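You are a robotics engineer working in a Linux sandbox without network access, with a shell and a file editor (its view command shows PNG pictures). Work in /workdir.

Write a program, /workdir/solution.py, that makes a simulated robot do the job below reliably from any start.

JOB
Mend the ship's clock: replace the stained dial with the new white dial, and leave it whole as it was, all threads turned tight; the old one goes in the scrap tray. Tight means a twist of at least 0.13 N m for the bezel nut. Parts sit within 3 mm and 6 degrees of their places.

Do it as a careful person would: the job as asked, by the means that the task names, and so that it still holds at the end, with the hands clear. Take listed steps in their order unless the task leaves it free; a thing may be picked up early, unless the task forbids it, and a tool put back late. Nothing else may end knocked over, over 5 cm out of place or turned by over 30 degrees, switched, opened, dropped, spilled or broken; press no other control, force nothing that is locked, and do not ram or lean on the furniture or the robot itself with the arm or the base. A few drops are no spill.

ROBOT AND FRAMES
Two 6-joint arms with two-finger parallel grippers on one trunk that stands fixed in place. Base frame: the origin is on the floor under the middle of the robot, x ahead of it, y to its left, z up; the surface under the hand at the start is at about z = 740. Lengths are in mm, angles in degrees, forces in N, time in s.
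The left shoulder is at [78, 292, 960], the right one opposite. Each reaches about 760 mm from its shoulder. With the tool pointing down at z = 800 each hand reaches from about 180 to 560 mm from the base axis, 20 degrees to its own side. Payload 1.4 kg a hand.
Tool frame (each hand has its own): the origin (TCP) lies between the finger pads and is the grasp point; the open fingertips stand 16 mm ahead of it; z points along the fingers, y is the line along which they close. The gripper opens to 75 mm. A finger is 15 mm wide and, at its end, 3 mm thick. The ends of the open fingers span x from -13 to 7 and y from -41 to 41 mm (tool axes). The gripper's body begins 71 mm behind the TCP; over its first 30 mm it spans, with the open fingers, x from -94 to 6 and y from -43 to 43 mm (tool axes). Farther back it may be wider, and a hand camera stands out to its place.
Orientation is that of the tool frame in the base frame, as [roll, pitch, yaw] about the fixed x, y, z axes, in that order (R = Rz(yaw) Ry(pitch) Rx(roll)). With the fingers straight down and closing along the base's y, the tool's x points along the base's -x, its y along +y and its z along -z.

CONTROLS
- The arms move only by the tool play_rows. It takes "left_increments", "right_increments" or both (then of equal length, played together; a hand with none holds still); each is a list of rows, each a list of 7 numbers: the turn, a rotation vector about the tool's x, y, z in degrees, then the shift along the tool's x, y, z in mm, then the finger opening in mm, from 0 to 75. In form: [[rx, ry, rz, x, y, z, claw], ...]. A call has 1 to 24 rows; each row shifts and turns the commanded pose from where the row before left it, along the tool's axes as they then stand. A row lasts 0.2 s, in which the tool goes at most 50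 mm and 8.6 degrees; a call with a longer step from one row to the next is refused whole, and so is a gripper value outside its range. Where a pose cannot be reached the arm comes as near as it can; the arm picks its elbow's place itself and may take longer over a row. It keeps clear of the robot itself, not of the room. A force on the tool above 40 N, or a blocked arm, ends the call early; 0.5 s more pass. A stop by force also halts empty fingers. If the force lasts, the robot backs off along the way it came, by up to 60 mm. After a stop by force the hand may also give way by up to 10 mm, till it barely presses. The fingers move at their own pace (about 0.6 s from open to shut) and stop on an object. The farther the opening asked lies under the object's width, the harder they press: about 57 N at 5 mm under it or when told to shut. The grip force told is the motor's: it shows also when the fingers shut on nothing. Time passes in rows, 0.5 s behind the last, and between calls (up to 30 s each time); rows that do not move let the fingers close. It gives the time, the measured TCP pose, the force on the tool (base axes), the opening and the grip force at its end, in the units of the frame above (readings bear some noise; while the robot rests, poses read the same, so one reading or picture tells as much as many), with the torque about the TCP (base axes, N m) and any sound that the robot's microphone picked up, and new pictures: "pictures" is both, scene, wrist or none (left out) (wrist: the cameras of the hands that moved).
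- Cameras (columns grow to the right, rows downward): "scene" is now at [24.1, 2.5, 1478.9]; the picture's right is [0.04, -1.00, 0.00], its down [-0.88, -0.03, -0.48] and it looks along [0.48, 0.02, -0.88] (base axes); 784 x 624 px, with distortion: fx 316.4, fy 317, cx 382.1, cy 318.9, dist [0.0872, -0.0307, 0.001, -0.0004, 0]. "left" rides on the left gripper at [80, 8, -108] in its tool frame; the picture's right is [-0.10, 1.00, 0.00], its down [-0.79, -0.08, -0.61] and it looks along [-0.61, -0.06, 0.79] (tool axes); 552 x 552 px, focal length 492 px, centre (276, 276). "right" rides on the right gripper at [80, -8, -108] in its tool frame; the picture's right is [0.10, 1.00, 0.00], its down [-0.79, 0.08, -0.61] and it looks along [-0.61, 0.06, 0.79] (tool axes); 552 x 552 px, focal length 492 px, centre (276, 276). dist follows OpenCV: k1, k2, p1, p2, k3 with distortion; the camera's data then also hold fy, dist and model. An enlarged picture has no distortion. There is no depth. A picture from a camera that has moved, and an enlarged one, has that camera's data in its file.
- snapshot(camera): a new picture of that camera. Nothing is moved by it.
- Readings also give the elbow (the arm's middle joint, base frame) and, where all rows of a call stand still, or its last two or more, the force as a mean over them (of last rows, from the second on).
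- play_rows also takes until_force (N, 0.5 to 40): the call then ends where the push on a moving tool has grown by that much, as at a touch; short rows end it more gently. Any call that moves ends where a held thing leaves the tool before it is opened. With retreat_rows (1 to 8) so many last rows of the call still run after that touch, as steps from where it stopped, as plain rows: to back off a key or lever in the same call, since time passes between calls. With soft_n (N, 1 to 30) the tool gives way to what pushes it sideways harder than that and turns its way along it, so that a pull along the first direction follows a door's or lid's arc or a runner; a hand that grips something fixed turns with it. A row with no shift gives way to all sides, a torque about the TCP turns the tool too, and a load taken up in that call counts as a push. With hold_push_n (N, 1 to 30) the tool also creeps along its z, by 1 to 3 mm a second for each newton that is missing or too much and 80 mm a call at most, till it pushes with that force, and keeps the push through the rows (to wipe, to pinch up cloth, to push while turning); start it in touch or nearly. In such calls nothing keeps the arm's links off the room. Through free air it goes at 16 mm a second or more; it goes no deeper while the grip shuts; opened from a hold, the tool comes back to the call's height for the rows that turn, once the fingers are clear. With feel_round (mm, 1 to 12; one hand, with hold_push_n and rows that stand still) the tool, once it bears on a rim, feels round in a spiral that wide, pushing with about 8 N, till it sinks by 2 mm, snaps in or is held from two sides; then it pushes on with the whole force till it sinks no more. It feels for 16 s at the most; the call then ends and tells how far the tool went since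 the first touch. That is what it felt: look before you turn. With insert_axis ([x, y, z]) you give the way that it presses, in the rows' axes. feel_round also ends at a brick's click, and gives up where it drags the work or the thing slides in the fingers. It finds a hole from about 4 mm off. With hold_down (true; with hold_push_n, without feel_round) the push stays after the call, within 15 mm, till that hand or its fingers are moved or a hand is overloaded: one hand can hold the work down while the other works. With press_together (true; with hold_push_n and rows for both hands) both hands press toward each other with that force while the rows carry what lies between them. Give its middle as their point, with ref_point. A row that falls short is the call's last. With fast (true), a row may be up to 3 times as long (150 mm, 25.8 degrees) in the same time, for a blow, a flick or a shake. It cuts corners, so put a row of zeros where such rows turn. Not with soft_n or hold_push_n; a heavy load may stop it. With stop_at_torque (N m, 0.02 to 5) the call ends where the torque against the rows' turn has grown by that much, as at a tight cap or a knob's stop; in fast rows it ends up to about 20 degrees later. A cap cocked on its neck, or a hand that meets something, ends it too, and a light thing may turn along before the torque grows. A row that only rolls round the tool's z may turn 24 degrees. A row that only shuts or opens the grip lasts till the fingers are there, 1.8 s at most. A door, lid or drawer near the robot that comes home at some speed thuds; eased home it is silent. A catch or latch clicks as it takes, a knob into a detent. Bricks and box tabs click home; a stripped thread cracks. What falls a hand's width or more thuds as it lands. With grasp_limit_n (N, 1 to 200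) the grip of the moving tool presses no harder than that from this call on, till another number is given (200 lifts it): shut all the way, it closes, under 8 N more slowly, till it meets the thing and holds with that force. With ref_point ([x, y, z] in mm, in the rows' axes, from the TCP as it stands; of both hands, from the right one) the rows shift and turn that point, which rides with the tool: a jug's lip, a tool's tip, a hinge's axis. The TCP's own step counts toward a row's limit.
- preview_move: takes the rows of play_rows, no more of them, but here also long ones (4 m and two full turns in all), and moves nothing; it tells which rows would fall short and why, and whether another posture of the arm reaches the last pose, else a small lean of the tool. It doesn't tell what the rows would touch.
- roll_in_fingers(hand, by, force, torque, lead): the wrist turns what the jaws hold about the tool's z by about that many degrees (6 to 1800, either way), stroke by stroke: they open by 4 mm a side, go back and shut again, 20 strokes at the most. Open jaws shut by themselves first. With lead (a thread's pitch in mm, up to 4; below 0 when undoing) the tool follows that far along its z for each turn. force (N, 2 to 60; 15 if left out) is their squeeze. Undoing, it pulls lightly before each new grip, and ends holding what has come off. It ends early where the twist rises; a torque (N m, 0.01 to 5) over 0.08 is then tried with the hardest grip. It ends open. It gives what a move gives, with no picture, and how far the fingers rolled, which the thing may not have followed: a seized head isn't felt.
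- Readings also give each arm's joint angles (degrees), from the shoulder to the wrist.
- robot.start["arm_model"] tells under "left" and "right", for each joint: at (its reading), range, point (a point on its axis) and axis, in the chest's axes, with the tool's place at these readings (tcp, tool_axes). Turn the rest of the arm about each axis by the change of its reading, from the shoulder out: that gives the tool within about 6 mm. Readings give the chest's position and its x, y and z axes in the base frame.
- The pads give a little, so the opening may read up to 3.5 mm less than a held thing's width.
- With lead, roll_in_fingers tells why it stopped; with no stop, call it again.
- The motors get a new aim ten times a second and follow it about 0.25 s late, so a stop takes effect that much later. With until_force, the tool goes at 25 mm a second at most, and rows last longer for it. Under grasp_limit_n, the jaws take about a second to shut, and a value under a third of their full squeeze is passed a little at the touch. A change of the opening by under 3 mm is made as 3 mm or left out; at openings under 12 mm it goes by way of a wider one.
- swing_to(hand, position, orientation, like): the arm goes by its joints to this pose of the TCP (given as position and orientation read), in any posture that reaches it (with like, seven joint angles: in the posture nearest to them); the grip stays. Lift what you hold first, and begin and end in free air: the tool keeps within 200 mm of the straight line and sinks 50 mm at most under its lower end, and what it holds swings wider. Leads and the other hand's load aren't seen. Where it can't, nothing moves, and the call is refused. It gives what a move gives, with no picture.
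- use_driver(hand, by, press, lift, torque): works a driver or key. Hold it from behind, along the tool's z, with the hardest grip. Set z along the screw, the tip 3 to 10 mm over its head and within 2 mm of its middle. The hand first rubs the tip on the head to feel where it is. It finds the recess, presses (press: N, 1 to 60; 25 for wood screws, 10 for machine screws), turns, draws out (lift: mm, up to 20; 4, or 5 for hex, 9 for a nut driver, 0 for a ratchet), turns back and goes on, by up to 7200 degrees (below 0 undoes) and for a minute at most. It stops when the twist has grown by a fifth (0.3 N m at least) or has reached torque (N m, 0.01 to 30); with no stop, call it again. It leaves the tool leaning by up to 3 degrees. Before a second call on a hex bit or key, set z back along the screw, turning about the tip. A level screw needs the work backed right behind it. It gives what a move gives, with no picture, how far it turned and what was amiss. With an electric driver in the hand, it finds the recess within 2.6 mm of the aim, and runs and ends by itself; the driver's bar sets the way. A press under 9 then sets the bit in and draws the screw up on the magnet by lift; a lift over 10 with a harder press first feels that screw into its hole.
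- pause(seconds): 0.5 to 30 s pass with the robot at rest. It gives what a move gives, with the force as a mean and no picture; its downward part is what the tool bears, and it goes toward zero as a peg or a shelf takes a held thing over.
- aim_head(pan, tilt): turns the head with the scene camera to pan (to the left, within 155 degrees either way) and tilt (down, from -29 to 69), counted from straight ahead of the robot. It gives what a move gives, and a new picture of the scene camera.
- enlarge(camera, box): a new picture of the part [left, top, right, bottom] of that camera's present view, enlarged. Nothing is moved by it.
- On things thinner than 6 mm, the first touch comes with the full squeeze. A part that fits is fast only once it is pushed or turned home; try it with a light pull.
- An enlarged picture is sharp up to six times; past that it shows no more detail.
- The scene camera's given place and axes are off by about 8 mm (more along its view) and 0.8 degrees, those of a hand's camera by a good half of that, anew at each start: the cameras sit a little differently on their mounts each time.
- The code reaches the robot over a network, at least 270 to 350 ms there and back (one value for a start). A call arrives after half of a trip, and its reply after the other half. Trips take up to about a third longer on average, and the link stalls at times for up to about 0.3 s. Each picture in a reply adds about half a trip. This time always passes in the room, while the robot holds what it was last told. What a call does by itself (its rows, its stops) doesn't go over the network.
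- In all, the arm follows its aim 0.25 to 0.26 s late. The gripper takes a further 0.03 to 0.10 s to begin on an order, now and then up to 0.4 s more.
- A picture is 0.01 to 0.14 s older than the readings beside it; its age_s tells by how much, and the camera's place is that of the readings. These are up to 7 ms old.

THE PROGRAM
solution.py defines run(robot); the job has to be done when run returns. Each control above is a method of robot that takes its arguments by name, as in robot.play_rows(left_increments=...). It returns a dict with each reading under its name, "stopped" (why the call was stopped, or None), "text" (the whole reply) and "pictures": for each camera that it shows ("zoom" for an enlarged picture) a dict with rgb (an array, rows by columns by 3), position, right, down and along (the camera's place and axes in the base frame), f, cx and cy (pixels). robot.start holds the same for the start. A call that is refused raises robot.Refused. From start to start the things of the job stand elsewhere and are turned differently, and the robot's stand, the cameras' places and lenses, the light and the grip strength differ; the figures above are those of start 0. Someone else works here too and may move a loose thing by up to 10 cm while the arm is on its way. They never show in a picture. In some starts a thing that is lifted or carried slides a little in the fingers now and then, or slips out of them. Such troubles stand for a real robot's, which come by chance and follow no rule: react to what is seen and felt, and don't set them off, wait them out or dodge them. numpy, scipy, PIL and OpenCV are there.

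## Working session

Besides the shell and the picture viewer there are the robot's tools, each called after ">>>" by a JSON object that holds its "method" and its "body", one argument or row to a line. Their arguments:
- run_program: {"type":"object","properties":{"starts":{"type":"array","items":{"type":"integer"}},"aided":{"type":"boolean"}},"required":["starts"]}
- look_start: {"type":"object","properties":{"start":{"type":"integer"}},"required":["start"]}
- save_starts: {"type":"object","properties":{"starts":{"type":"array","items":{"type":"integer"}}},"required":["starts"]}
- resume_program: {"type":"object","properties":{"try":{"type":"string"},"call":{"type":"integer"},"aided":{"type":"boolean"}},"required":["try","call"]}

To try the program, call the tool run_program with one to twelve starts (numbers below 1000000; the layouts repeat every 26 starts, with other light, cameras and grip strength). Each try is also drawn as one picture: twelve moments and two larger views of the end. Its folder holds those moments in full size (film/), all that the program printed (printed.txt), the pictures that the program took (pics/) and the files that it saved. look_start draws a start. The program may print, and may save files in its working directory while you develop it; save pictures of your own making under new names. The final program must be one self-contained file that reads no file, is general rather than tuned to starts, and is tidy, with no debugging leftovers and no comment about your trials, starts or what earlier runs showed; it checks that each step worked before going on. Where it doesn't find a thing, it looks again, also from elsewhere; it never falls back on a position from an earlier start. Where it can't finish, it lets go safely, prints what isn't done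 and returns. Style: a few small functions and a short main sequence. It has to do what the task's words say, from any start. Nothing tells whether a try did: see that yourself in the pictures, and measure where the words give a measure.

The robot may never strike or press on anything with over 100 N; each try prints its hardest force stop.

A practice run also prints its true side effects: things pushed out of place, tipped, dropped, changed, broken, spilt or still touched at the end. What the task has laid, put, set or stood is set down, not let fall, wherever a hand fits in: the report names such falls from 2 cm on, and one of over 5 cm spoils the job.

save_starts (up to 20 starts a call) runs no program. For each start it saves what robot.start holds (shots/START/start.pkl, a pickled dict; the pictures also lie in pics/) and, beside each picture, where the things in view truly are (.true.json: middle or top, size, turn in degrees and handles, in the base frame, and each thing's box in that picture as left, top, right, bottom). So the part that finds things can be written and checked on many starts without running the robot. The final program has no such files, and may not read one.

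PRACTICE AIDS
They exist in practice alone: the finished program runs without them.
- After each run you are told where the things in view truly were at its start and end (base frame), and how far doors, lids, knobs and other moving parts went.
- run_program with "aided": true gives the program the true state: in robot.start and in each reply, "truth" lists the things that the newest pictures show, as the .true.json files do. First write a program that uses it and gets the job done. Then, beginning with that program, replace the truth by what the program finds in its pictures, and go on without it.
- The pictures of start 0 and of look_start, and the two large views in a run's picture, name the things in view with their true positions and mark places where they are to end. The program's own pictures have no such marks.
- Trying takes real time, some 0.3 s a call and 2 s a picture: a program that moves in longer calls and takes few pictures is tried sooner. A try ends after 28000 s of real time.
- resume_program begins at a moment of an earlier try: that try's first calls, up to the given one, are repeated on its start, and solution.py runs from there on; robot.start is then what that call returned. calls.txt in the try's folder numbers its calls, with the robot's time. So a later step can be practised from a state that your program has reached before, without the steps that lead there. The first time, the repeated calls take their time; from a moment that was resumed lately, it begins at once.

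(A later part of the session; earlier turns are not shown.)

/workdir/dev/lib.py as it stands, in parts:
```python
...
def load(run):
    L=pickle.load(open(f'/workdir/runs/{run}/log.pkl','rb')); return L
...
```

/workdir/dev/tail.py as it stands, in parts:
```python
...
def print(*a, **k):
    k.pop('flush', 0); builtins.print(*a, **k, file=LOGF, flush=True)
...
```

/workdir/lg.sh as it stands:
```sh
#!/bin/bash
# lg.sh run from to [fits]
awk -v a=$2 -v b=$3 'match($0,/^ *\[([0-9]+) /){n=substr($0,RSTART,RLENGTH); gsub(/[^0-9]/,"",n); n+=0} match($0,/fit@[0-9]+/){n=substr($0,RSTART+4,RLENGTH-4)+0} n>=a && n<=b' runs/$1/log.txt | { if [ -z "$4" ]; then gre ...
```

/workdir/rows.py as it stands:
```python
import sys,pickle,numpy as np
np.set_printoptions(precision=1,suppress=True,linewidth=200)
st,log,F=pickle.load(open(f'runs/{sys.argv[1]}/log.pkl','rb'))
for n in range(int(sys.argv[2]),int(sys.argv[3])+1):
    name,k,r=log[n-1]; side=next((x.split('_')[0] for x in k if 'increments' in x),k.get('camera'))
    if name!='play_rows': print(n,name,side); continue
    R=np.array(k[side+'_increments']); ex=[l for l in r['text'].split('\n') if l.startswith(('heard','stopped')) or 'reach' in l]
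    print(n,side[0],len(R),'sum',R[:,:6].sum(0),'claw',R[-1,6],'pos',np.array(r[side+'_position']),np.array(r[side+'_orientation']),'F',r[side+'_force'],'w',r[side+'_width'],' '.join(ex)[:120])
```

View /workdir/tmp/a.png

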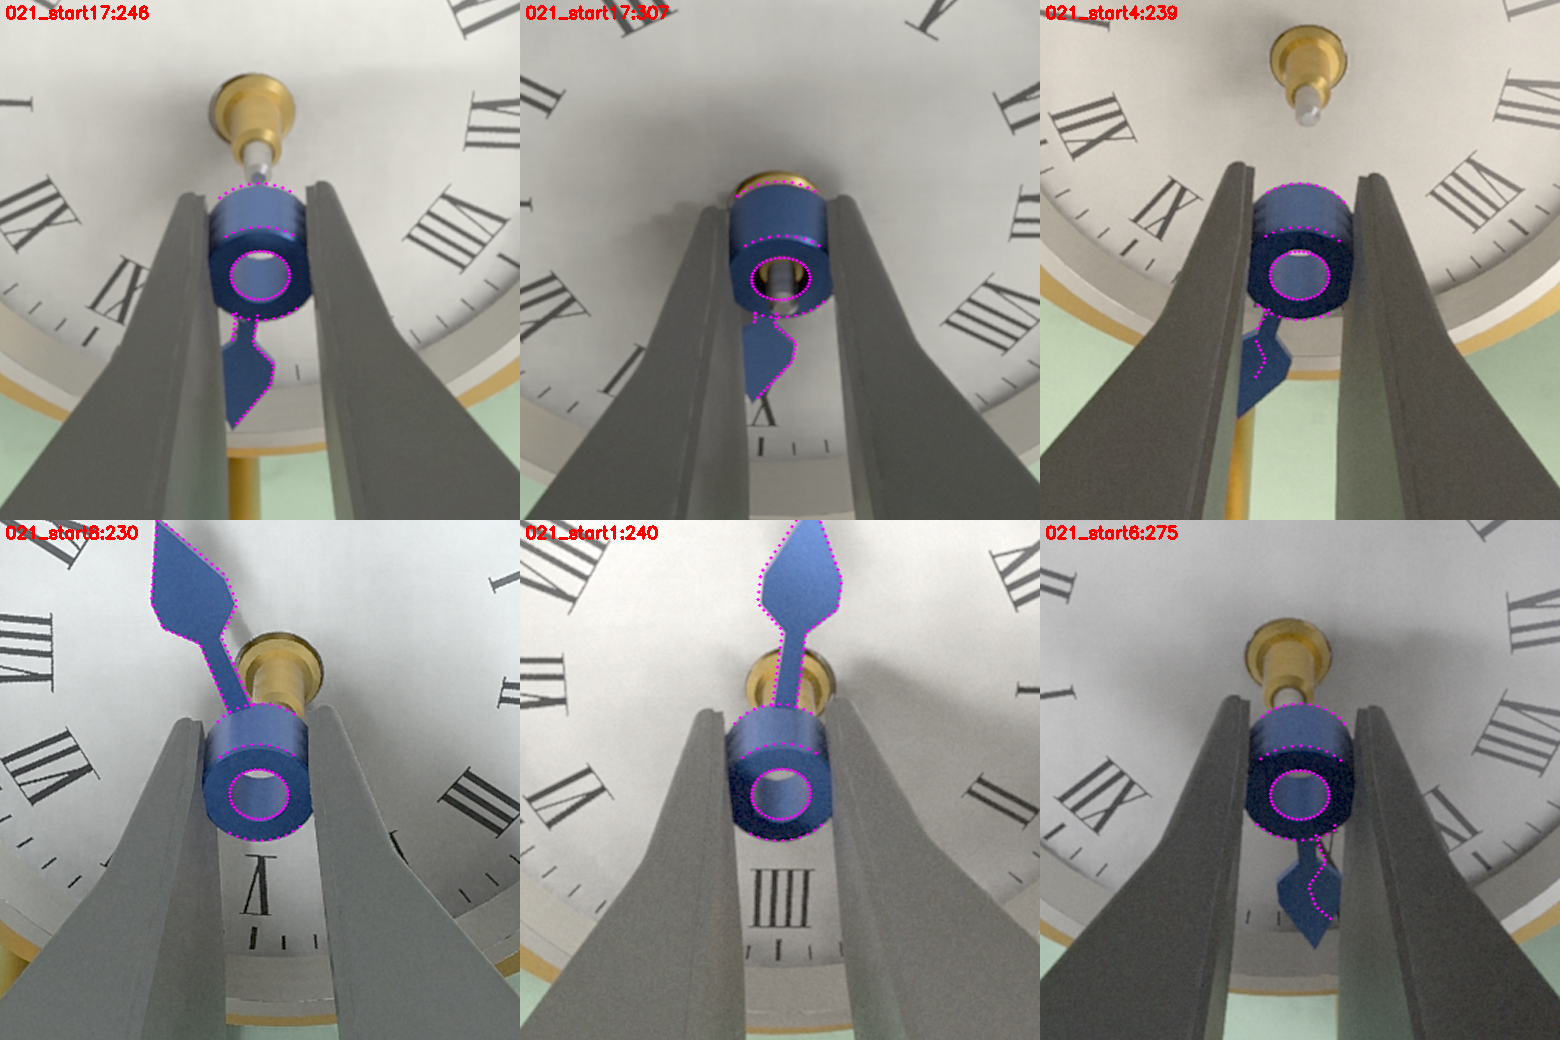

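```bash
cd /workdir; W=200 ./lg.sh 021_start6 66 110 | head -20;  python rows.py 021_start6 70 73; W=200 ./lg.sh 021_start6 215 236 | head -14; python rows.py 021_start6 217 220; python rows.py 021_start3 34 38; grep -h "left the tool" runs/01*/log.txt runs/020*/log.txt | grep play_rows | cut -c1-60; python ov.py 021_start3 3 500 r36 r40 r42
```

```text
[69] comes_off bezel nut -> True rel[-2.12 -3.94 11.52 -0.59 0.31 0.12] h=11.5 tip [303.09 153.31 96.78] head 81.0 z [-0.47 -0.36] aim-read [1.31 -0.07 3.27] F [-0.9, 0.4, -1.3] w 18.2 57.8
[70] lift rows 5 [-2.17 -5.06 29.17 -0.99 0.32 0.12] h=29.2 F [-0.6, -0.7, -1.3]
[70] lift bezel nut rel[-2.17 -5.06 29.17 -0.99 0.32 0.12] h=29.2 tip [302.01 153.48 114.41] head 81.0 z [-0.86 -0.31] aim-read [0.65 -0.79 4.39] F [-0.6, -0.7, -1.3] w 18.2 57.4
 [72 play_rows] stopped in row 24 (left hand): the held thing left the tool
unscrew: stopped in row 24 (left hand): the held thing left the tool
[76] visit bezel nut -> False
[80] visit bezel nut -> True
[80] DONE [('clock case', [273, 101, 783], -96, 0), ('bezel nut', [229, -14, 746], 16, 0), ('bezel nut', [310, -66, 746], 66, 0), ('bezel nut', [197, 109, 822], -96, 0)] [301.95 -70.89 739.69 0.06 -0.
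[80] STEP 2 unscrew bezel nut
[87] approach bezel nut tip [191.77 104.65 82.83] head -36.1 z [0.33 0.46] aim-read [0.06 1.63 -1.4 ] F [0.0, 0.1, 1.3] w 30.0 0.1
70 l 5 sum [ -0.4   0.4   0.2   0.3   1.9 -18.9] claw 0.0 pos [308.2 164.6 867.7] [178.2   1.3 -96.1] F [-0.6, -0.7, -1.3] w 18.2 
71 enlarge left
72 l 24 sum [  -0.5   -0.9  138.2   66.7 -131.4   80.1] claw 0.0 pos [279.  -16.6 786.7] [179.   -2.  125.9] F [0.5, 0.7, -1.0] w 0.0 stopped in row 24 (left hand): the held thing left the tool; the commanded pose is now the measured one
73 l 10 sum [  0.    0.   -0.1   0.6   1.4 -25.1] claw 11.0 pos [279.6 -16.4 806.9] [179.   -2.4 125.9] F [2.3, -2.9, -0.5] w 11.0 
[217] take white dial rel[161.89 151.05 -45.33 -0.61 -0.53 114.13] h=-44.8 tip [437.46 -90.09 3.57] head 76.8 z [0.25 -1.07] aim-read [-0.71 -0.11 -0.46] F [-1.42, -1.48, 1.31] w 2.4 58.1
[218] lift rows 6 [163.39 149.24 -31.85 -1.41 -0.27 114.15] h=-31.1 F [0.1, 0.4, -0.7]
 [219 play_rows] stopped in row 6 (right hand): the held thing left the tool
[219] lift rows 19 [164.82 149.79 -15.31 -2.15 -0.65 113.92] h=-14.1 F [7.3, 4.3, -1.1]
install: stopped in row 6 (right hand): the held thing left the tool
[222] visit white dial -> True
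[224] visit white dial -> True
[232] take white dial rel[174.93 155.76 -41.39 -0.37 0.02 114.06] h=-41.2 tip [398.22 -46.92 5.29] head -3.1 z [-0.35 -0.34] aim-read [-2.36 -1.8 2.42] F [-3.45, 3.39, 0.87] w 2.6 57.9
[233] lift rows 5 [173.56 154.57 -30.07 -0.21 0.59 113.65] h=-29.7 F [-2.7, 0.6, -0.4]
[234] lift rows 19 [173.17 154.72 -14.58 -0.06 0.4 113.66] h=-14.4 F [-1.9, 0.6, -1.4]
[234] lift white dial rel[173.17 154.72 -14.58 -0.06 0.4 113.66] h=-14.4 tip [397.74 -45.09 32.42] head -3.5 z [-0.42 0.07] aim-read [-0.09 -2.33 6.47] F [-1.9, 0.6, -1.4] w 2.6 57.9
217 r 2 sum [0. 0. 0. 0. 0. 0.] claw 0.0 pos [443.2 -82.9 761.2] [-178.4   -0.3 -102.9] F [-0.7, -0.8, 1.2] w 2.4 
218 r 6 sum [ -0.1   0.3  -0.1   0.8  -2.  -22.6] claw 0.0 pos [441.8 -84.9 774.3] [-178.9   -0.8 -103. ] F [0.1, 0.4, -0.7] w 2.4 
219 r 19 sum [  0.   -0.    0.    0.1  -0.3 -13.4] claw 0.0 pos [442.7 -87.6 790.9] [-178.9   -1.5 -103.4] F [7.3, 4.3, -1.1] w 0.0 stopped in row 6 (right hand): the held thing left the tool; the commanded pose is now the measured one
220 r 10 sum [  0.   -0.   -0.1  -0.    0.5 -25.2] claw 11.0 pos [439.  -88.  811.5] [-179.4   -2.  -102.9] F [-0.9, -1.9, -2.2] w 11.0 
34 l 4 sum [  0.    0.   -0.   -1.7   0.6 -12.9] claw 0.0 pos [457.6  28.7 848.1] [ 177.8    8.2 -104.4] F [-0.4, 0.6, -1.9] w 18.3 
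35 l 4 sum [ -0.2  -1.1   1.3  -2.9   1.  -13.4] claw 0.0 pos [458.5  27.7 869.8] [ 177.8    8.4 -104.4] F [-1.3, 1.5, -0.9] w 18.3 
36 enlarge left
37 l 24 sum [  8.3   0.6 179.3  87.4 132.1 -25. ] claw 0.0 pos [423.6  42.2 900.2] [ 175.1    5.7 -126.2] F [-0.2, 0.7, 0.0] w 0.0 stopped in row 4 (left hand): the held thing left the tool; the commanded pose is now the measured one
38 l 15 sum [ 8.5 -1.8 92.4 67.9 60.6  1.9] claw 75.0 pos [342.9  81.1 898. ] [179.4   2.5 141.7] F [1.9, -0.8, -0.5] w 74.5 
   [24 play_rows] left hand out of reach, approached as far 
   [30 play_rows] stopped in row 3 (left hand): the held thi
   [24 play_rows] left hand out of reach, approached as far 
   [35 play_rows] stopped in row 7 (left hand): the held thi
   [34 play_rows] stopped in row 3 (left hand): the held thi
   [62 play_rows] stopped in row 9 (left hand): the held thi
   [369 play_rows] stopped in row 5 (left hand): the held th
```

View /workdir/tmp/a.png

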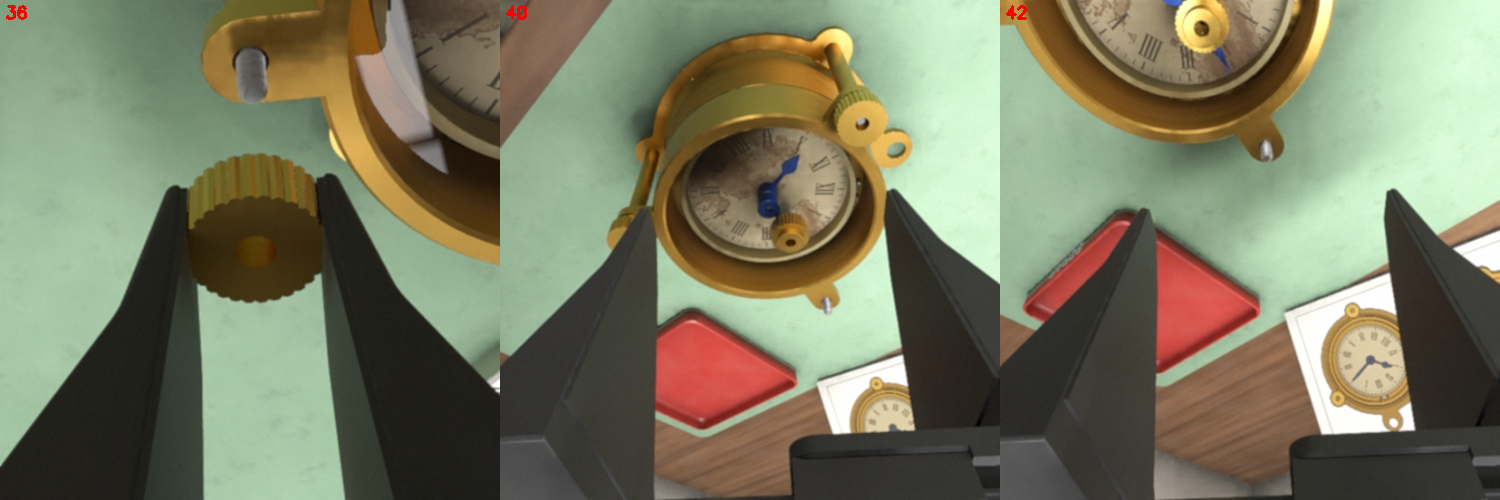

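```bash
cd /workdir; cat > dev/slips.py <<'E'
import sys,pickle,glob,numpy as np
np.set_printoptions(precision=0,suppress=True,linewidth=200)
for d in sorted(glob.glob('runs/0[123]*')):
    try: st,log=pickle.load(open(d+'/log.pkl','rb'))[:2]
    except Exception: continue
    for i,(name,k,r) in enumerate(log):
        if r.get('stopped') and 'left the tool' in r['stopped']:
            side=next(x.split('_')[0] for x in k if 'increments' in x)
            j=i-1
            while not(log[j][0]=='play_rows' and side+'_increments' in log[j][1] and log[j][1][side+'_increments'][0][6]>5): j-=1
            def tr(rng):
                for m in rng:
                    if 0<=m<len(log) and log[m][2].get('truth'): yield from log[m][2]['truth']
            after={}
            for x in tr(range(i+1,i+9)):
                if 'centre' in x and any(w in x['name'] for w in('bezel','dial','hand')): after[(x['name'],tuple(int(v) for v in x['centre']))]=x.get('tilt')
            print(d[5:],i+1,r['stopped'][:18],'t since open %.1f'%(r['time_s']-log[j][2]['time_s']),'w',log[i-1][2].get(side+'_width'),'pos',np.array(r[side+'_position'])-(0,0,756),[(n[:7],c,t) for (n,c),t in after.items() if t or c[2] not in (822,800,792,789,745)],r['text'].count('thud'))
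E
python dev/slips.py | cut -c1-330
```

```text
013_start18 24 stopped in row 7 ( t since open 2.8 w 27.7 pos [427.  46.  74.] [('bezel n', (443, 48, 823), 0)] 0
013_start7 30 stopped in row 3 ( t since open 5.9 w 15.0 pos [420. -19.  86.] [('bezel n', (413, 6, 823), 0)] 0
013_start9 24 stopped in row 7 ( t since open 3.0 w 28.4 pos [456.   7.  76.] [('bezel n', (473, 21, 823), 0)] 0
016_start22 35 stopped in row 7 ( t since open 74.6 w 29.8 pos [303.  20.  92.] [] 0
016_start8 34 stopped in row 3 ( t since open 70.2 w None pos [433.  63.  91.] [] 0
020_start11 62 stopped in row 9 ( t since open 64.7 w 29.5 pos [334. 127.  85.] [('bezel n', (289, -67, 746), 0), ('bezel n', (317, 124, 827), 0)] 0
020_start16 369 stopped in row 5 ( t since open 8.0 w None pos [397. 231. 141.] [('glazed ', (374, 283, 756), 0), ('bezel n', (373, 44, 746), 0), ('bezel n', (373, -6, 746), 0), ('bezel n', (340, 84, 746), 0), ('stained', (529, -186, 749), 0)] 0
021_start3 37 stopped in row 4 ( t since open 75.4 w None pos [424.  42. 144.] [('bezel n', (401, 42, 814), 180)] 0
021_start6 72 stopped in row 24  t since open 78.6 w None pos [279. -17.  31.] [('bezel n', (229, -14, 746), 0), ('bezel n', (310, -66, 746), 0)] 0
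021_start6 219 stopped in row 6 ( t since open 5.7 w 2.4 pos [443. -88.  35.] [('glazed ', (424, 255, 756), 0), ('hour ha', (250, -72, 744), 0), ('minute ', (452, 77, 744), 0), ('bezel n', (229, -14, 746), 0), ('bezel n', (310, -66, 746), 0), ('bezel n', (288, -18, 746), 0), ('stained', (434, -235, 749), 0)] 0
```

```bash
cd /workdir && wc -l src/*.py && cat src/a_geom.py src/b_shapes.py
```

```text
   78 src/a_geom.py
  113 src/b_shapes.py
  127 src/c_vision.py
  243 src/d_arm.py
   67 src/e_table.py
  452 src/f_job.py
  118 src/g_nut.py
   96 src/h_main.py
 1294 total
"""Mend the ship's clock: take it apart, change the dial and build it up again.

The arms' readings are off by millimetres and degrees, so every part is found by fitting its
outline to a hand camera's picture, and each such fit also corrects the joint angles of that arm.
Poses are 4 x 4 matrices in the base frame; lengths are in mm, angles in degrees.
"""
from functools import lru_cache
from itertools import islice

import cv2
import numpy as np
from numpy.linalg import inv, norm
from scipy.ndimage import maximum_filter1d
from scipy.optimize import lsq_linear
from scipy.spatial.transform import Rotation

TABLE = 740.0
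TIP = 16.0  # the fingertips stand this far ahead of the TCP


class Trouble(Exception):
    """A step has not worked."""


# ---------------------------------------------------------------- poses

def frame(shift=(0, 0, 0), turn=(0, 0, 0)):
    T = np.eye(4)
    T[:3, :3] = cv2.Rodrigues(np.radians(np.array(turn, float)))[0]
    T[:3, 3] = shift
    return T


def unframe(T):
    return np.r_[T[:3, 3], Rotation.from_matrix(T[:3, :3]).as_rotvec(degrees=True)]


def flat(x, y, z, yaw=0):
    return frame((x, y, z), (0, 0, yaw))


def up(height):
    return frame((0, 0, height))


def apply(T, points):
    return np.asarray(points) @ T[:3, :3].T + T[:3, 3]


def bearing(vector):
    return np.degrees(np.arctan2(vector[1], vector[0]))


def yaw_of(T):
    return bearing(T[:3, 0])


def tilt_of(T):
    return np.degrees(np.arccos(np.clip(T[2, 2], -1, 1)))


def wrap(angle):
    return (angle + 180) % 360 - 180


def polar(radius, angle):
    return radius * np.array([np.cos(np.radians(angle)), np.sin(np.radians(angle))])


def tips_at(point, heading, lean=0):
    """The tool pose with the fingertips at point, the camera facing heading and the fingers leaning that way."""
    return flat(*point, heading) @ frame(turn=(0, 180 - lean, 0)) @ up(-TIP)


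def heading_of(tool):
    return bearing(tool[:3, 1]) - 90


# ---------------------------------------------------------------- the parts' shapes

def ring(x, y, radius, z, start=0, sweep=360):
    """Edge points (place and direction) on a level circle."""
    count = int(max(40, 2.5 * radius) * sweep / 360 + 1)
    cos, sin = polar(1, start + sweep * (np.arange(count) + 0.5) / count)
    return np.c_[x + radius * cos, y + radius * sin, np.full(count, z), -sin, cos, 0 * cos]


def path(*corners, gap=2.0):
    """Edge points on straight lines from corner to corner."""
    pieces = []
    for a, b in zip(np.array(corners, float), np.array(corners[1:], float)):
        count = int(norm(b - a) / gap + 1)
        pieces.append(np.c_[a + np.outer((np.arange(count) + 0.5) / count, b - a), np.tile((b - a) / norm(b - a), (count, 1))])
    return np.vstack(pieces)


class Shape:
    """Edges, upright cylinders (x, y, radius, low, high) whose sides show, and tubes (with a bore) that hide edges."""

    def __init__(self, edges, sides=(), tubes=()):
        self.edges, self.sides, self.tubes = np.vstack(edges), list(sides), list(tubes)
        self.middle = self.edges[:, :3].mean(0)

    def __add__(self, other):
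        return Shape([self.edges, other.edges], self.sides + other.sides, self.tubes + other.tubes)

    def placed(self, T):
        def shifted(x, y, radius, low, high, *bore):
            x, y, z = apply(T, (x, y, 0))
            return (x, y, radius, low + z, high + z, *bore)
        edges = np.c_[apply(T, self.edges[:, :3]), self.edges[:, 3:] @ T[:3, :3].T]
        return Shape([edges], [shifted(*s) for s in self.sides], [shifted(*t) for t in self.tubes])

    def behind(self, other):
        return Shape([self.edges], self.sides, self.tubes + other.tubes)

    def holds(self, points, margin):
        """Which points lie in the tubes, widened by margin."""
        inside = np.zeros(points.shape[:-1], bool)
        for x, y, radius, low, high, bore in self.tubes:
            off = (points[..., 0] - x) ** 2 + (points[..., 1] - y) ** 2
            inside |= ((off < (radius + margin) ** 2) & (off >= (bore and max(0, bore - margin)) ** 2)
                       & (points[..., 2] > low - 0.01) & (points[..., 2] < high - 0.3))
        return inside

    def seen(self, T):
        """The edge points that a camera sees, if T is the shape's pose in its frame."""
        eye, edges = inv(T)[:3, 3], [self.edges]
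        for x, y, radius, low, high in self.sides:
            away = eye[:2] - (x, y)
            for sign in (-1, 1):
                foot = polar(radius, bearing(away) + sign * np.degrees(np.arccos(min(1, radius / norm(away))))) + (x, y)
                edges.append(path((*foot, low), (*foot, high), gap=np.clip((high - low) / 8, 0.7, 3)))
        edges = np.vstack(edges)
        rays = eye - edges[:, :3]
        rays = edges[:, None, :3] + (rays / norm(rays, axis=1)[:, None])[:, None] * np.r_[0:16:0.8, 16:110:2.5][:, None]
        return edges[~self.holds(rays, -0.3).any(1)]


def fingers(opening):
    """The outline of both fingers in the tool frame."""
    one = np.vstack([path((6.85, 2.26, 16.1), (6.7, 7.4, -11.55), (6.5, 16.55, -32.85)),
                     path((4.7, 0.13, 15.7), (-4.4, 0.18, 15.7), (-16.7, 0.14, 1.95), (-26.4, 0.72, -9)),
                     path((5.96, 0.08, 15.5), (6.4, 2.3, 16.07), gap=0.6)]) + [0, opening / 2, 0, 0, 0, 0]
    return Shape([one, one * [1, -1, 1, 1, -1, 1]])


FINGER_HULLS = (np.array([(6.4, 0, 16), (6.9, 2.3, 16.1), (-4.4, 0, 16), (6.7, 7.4, -11.5), (8, 0, -11.5), (-27, 0, -9)]),
                np.array([(6.7, 7.4, -11.5), (8, 0, -11.5), (-27, 0, -9), (6.5, 34, -70), (10, 0, -70), (-72, 0, -70)]))
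PALM = np.array([(6, -70, -58), (6, 70, -58), (6, -70, -110), (6, 70, -110)])


@lru_cache
def hand_points(opening):
    """Points all over the fingers and what they sweep, the body, the camera and its line of sight, in the tool frame."""
    points = [(x, side * y, TIP - h) for h in range(0, 110, 5) for x in np.arange(7, -8 - 0.9 * h, -6) for side in (-1, 1)
              for y in np.linspace(opening / 2 * (h < 10), opening / 2 + 2.5 + 0.3 * h, 5)]
    points += [(x, y, -80) for x in range(20, 111, 15) for y in (-30, 0, 30)]
    return np.array(points + [(80 * k, 0, TIP - 124 * k) for k in np.arange(0.2, 1, 0.05)])


def clock_hand(height, bore, *blade):
    """A hand along x: its hub, and a blade with these corners (length, half width)."""
    outline = [path(*[(x, side * y, 1.2) for x, y in blade], gap=0.8) for side in (-1, 1)]
    return Shape([ring(0, 0, 6, height - 0.2), ring(0, 0, 6.05, 0.2), ring(0, 0, bore, height), *outline],
                 [(0, 0, 6.05, 1, height)], [(0, 0, 6, 0, height, 0)])


# The clock's frame: origin on the table under the arbor, y towards XII. A part's origin is under its middle.
POST_ANGLES = (30, 150, 270)
POSTS = [polar(71, a) for a in POST_ANGLES]
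DOTS = [polar(36, a) for a in (20, 140, 260)] + [(6.5, 18.6), (-16, -6), (15, -18.5)]
CASE = Shape([ring(0, 0, 70.2, 3.8, a + 10, 100) for a in POST_ANGLES]
             + [ring(*p, 11.1, 3.8, a - 80, 160) for p, a in zip(POSTS, POST_ANGLES)]
             + [ring(0, 82.7, 10, 3.8, -30, 240), ring(0, 82.7, 5, 3.8), ring(0, 0, 59.7, 43.9), ring(0, 0, 46, 44.1)]
             + [ring(*p, 3, 44.1)[::2] for p in DOTS] + [ring(*p, 4, 69.8)[::2] for p in POSTS],
             [(0, 0, 60, 10, 43)] + [side for p in POSTS for side in ((*p, 4.05, 8, 68), (*p, 2.45, 72, 85))],
             [(0, 0, 69.3, 0, 3.5, 0), (0, 0, 59.8, 0, 44, 0), (0, 82.7, 9.5, 0, 3.5, 5.5)]
             + [tube for p in POSTS for tube in ((*p, 4.1, 0, 70, 0), (*p, 2.4, 70, 86, 0))])
DIAL = Shape([ring(0, 0, 48, 11.3), ring(0, 0, 44.9, 10.8), ring(0, 0, 5.25, 1.5)], [],
             [(0, 0, 48, 0, 11, 45), (0, 0, 48, -1.6, 1.5, 5.3)])
HOUR = clock_hand(9, 3.1, (6, 1.3), (15, 1.2), (17.8, 4.1), (21, 4.1), (29, 0))
MINUTE = clock_hand(8, 1.75, (6, 1.5), (28, 1.9), (40, 0.2))
BEZEL = Shape([ring(0, 0, 59.9, 30.7), ring(0, 0, 53.4, 30.8), ring(0, 0, 60.05, 1.2)]
              + [ring(*p, 9, 31.7, a - 90, 180) for p, a in zip(POSTS, POST_ANGLES)], [(0, 0, 60, 2, 30)],
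              [(0, 0, 59.8, 0, 30.7, 53.5)] + [(*(k * p), 8.5, 26, 31.5, 0) for p in POSTS for k in (0.88, 1)])
NUT = Shape([ring(0, 0, 9.95, 13), ring(0, 0, 9.95, 4), ring(0, 0, 2.75, 13)], [], [(0, 0, 9.9, 4, 13, 0), (0, 0, 6, 0, 4, 0)])
TRAY = Shape([path((-60, 74.5, 16), (60, 74.5, 16))], [], [(x, 72, 5, 0, 16, 0) for x in range(-72, 72, 9)])
TRAY = sum((TRAY.placed(flat(0, 0, 0, a)) for a in (90, 180, 270)), TRAY)
```

```bash
cd /workdir && cat src/c_vision.py
```

```text
# ---------------------------------------------------------------- fitting outlines to pictures

class View:
    """A picture, its colour gradients and the pixels that no finger covers."""

    def __init__(self, picture):
        self.rgb, self.f = picture['rgb'], picture['f']
        self.centre = np.array([picture['cx'], picture['cy']]) - 0.5
        self.camera = frame(picture['position'])
        axes = np.array([picture[k] for k in ('right', 'down', 'along')]).T
        self.camera[:3, :3] = Rotation.from_matrix(axes).as_matrix()
        r, g, b = cv2.split(np.log(cv2.GaussianBlur(self.rgb.astype(np.float32), (0, 0), 0.8) + 20))
        self.colour = np.dstack([(r + g + b) / 3, 2 * (r - g), 0.75 * (r + g - 2 * b)])
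        self.gx = cv2.Sobel(self.colour, cv2.CV_32F, 1, 0) / 8
        self.gy = cv2.Sobel(self.colour, cv2.CV_32F, 0, 1) / 8
        self.free = np.ones(self.rgb.shape[:2], np.uint8)

    def pixels(self, points):
        return points[..., :2] / np.maximum(points[..., 2:], 1) * self.f + self.centre

    def cover(self, points, margin):
        """Mark the hull of these points (camera frame) as hidden."""
        hull = cv2.convexHull(np.clip(self.pixels(points), -8000, 8000).round().astype(np.int32))
        cv2.fillConvexPoly(self.free, hull, 0)
        cv2.polylines(self.free, [hull], True, 0, 2 * margin + 1)

    def shows(self, uv):
        height, width = self.free.shape
        col, row = np.clip(uv, 0, [width - 1, height - 1]).astype(int).T
        return (uv > 3).all(1) & (uv < [width - 4, height - 4]).all(1) & (self.free[row, col] > 0)

    def project(self, T, edges):
        """The pixels of edge points, and the edges' normals in the picture."""
        points = apply(T, edges[:, :3])
        uv = self.pixels(points)
        along = self.pixels(points + 0.1 * edges[:, 3:] @ T[:3, :3].T) - uv
        return uv, along[:, ::-1] * [-1, 1] / (norm(along, axis=1)[:, None] + 1e-9)

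    def match(self, uv, normals, reach):
        """How far along each normal the best edge lies, and how clear it is."""
        steps = np.arange(-2 * reach, 2 * reach + 1) / 2
        slope = 0
        for side in (-1.5, 0, 1.5):
            at = (uv + side * normals[:, ::-1] * [1, -1])[:, None] + normals[:, None] * steps[:, None]
            gx, gy = (cv2.remap(g, at.astype(np.float32), None, cv2.INTER_LINEAR) for g in (self.gx, self.gy))
            slope = slope + (gx * normals[:, None, :1] + gy * normals[:, None, 1:]) / 3
        g = norm(slope, axis=2)
        peak = np.pad((g[:, 1:-1] >= g[:, 2:]) & (g[:, 1:-1] > g[:, :-2]), ((0, 0), (1, 1)))
        k = np.argmax(peak * g / (g + 0.08) * np.exp(-0.5 * (steps / (0.6 * reach)) ** 2), 1).clip(1, len(steps) - 2)
        i = np.arange(len(k))
        a, b, c = g[i, k - 1], g[i, k], g[i, k + 1]
        offset = steps[k] + 0.25 * np.clip((a - c) / np.minimum(a - 2 * b + c, -1e-6), -1, 1)
        return offset, peak[i, k] * b ** 2 / (b ** 2 + 0.03 ** 2)


def search(view, shape, guesses, span):
    """Slide each guessed pose (camera frame) over the picture by up to span mm; returns scores and poses."""
    depth = apply(guesses[0], shape.middle)[2]
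    span = span * view.f / depth
    step = int(np.clip(span / 25 + 1.5, 2, 5))
    total = np.sqrt((view.gx ** 2 + view.gy ** 2).sum(2)) + 1e-6
    maps = []
    for cos, sin in polar(1, np.arange(8) * 22.5).T.astype(np.float32):
        g = norm(view.gx * cos + view.gy * sin, axis=2)
        m = cv2.dilate((g / total) ** 6 * g / (g + 0.04), np.ones((2 * step - 1,) * 2))
        maps.append(np.pad(np.where(view.free, cv2.GaussianBlur(m, (0, 0), 0.6 * step), 0.3), 1, constant_values=0.3))
    maps, shifts, found = np.array(maps, np.float32), np.arange(-int(span / step), span / step + 0.1).astype(int) * step, []
    for T in guesses:
        edges = shape.seen(T)
        uv, normals = view.project(T, edges[::len(edges) // 400 + 1])
        way = np.round(bearing(normals.T) / 22.5).astype(int) % 8
        cols, rows = (np.clip(uv[:, [k]].round().astype(int) + 1 + shifts, 0, maps.shape[2 - k] - 1) for k in (0, 1))
        score = maps[way[:, None, None], rows[:, :, None], cols[:, None, :]].mean(0)
        row, col = np.unravel_index(score.argmax(), score.shape)
        found.append((score.max(), frame(np.array([shifts[col], shifts[row], 0]) * depth / view.f) @ T))
    return found


def fit(view, shape, pose, sigma, x, T):
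    """From x and T on, find the x (0 give or take sigma) for which pose(x) lays the shape on the picture's edges.

    Returns the share of the visible outline that has an edge under it, and x.
    """
    prior = np.diag(np.array(sigma, float) ** -2)
    for reach in (0, 0, 8, 6, 4, 3, 2, 2):
        edges = shape.seen(T)
        edges = edges[view.shows(view.project(T, edges)[0])]
        if len(edges) < 12:
            return 0.0, x
        uv, normals = view.project(T, edges)
        offset, weight = view.match(uv, normals, reach) if reach else (0, np.ones(len(uv)))
        here, *moved = (((view.pixels(apply(pose(x + d), edges[:, :3])) - uv) * normals).sum(1)
                        for d in np.vstack([0 * x, 1e-3 * np.eye(len(x))]))
        J, step = (np.array(moved) - here).T / 1e-3, 0 * x
        for _ in range(6):
            miss = offset - here - J @ step
            w = weight / (1 + (miss / (0.2 * reach + 0.2)) ** 2) ** 2 / 3 if reach else weight
            step = np.linalg.solve(J.T @ (J * w[:, None]) + prior, J.T @ (w * (offset - here)) - prior @ x)
        x = x + step
        T = pose(x)
    return float(np.mean(weight * (abs(miss) < 1.3))), x


def locate(view, shape, pose, sigma, span, variants=((),), tries=1):
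    """Search and fit. Each variant is an x to begin the search with; the best few are fitted."""
    starts = [np.pad(np.array(x, float), (0, len(sigma) - len(x))) for x in variants]
    found = sorted(zip(search(view, shape, [pose(x) for x in starts], span), starts), key=lambda item: -item[0][0])
    return max((fit(view, shape, pose, sigma, x, T) for (_, T), x in found[:tries]), key=lambda result: result[0])


def dial_turn(view, T, widest):
    """By how much, up to widest, the dial's numerals and ticks are turned from its pose T (camera frame)."""
    angles = np.arange(1440) / 4

    def ink(radii):
        uv = view.pixels(apply(T, np.array([np.c_[polar(r, angles).T, 0 * angles + 1.5] for r in radii])))
        light = cv2.remap(view.colour[..., 0], uv.astype(np.float32), None, cv2.INTER_LINEAR).mean(0)
        dark = (maximum_filter1d(light, 90, mode='wrap') - light) * (shown := view.shows(uv.reshape(-1, 2)).reshape(len(radii), -1).all(0))
        return (dark - dark.sum() / max(1, shown.sum())) * shown

    widths = np.array([2.2, 4.4, 6.5, 8.7, 4, 6.2, 8.3, 10.5, 6.2, 4, 6.2, 8.3])
    numerals = (abs(wrap(angles[:, None] - 60 + 30 * np.arange(12))) < 0.8 * widths).any(1)
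    turns, dark = np.arange(-widest, widest, 0.25), ink(np.arange(29, 37))
    turn = turns[np.argmax([np.roll(numerals, int(4 * t)) @ dark for t in turns])]
    return turn + np.angle(ink(np.arange(41.3, 43.3, 0.5)) @ np.exp(60j * np.radians(angles - turn)), deg=True) / 60
```

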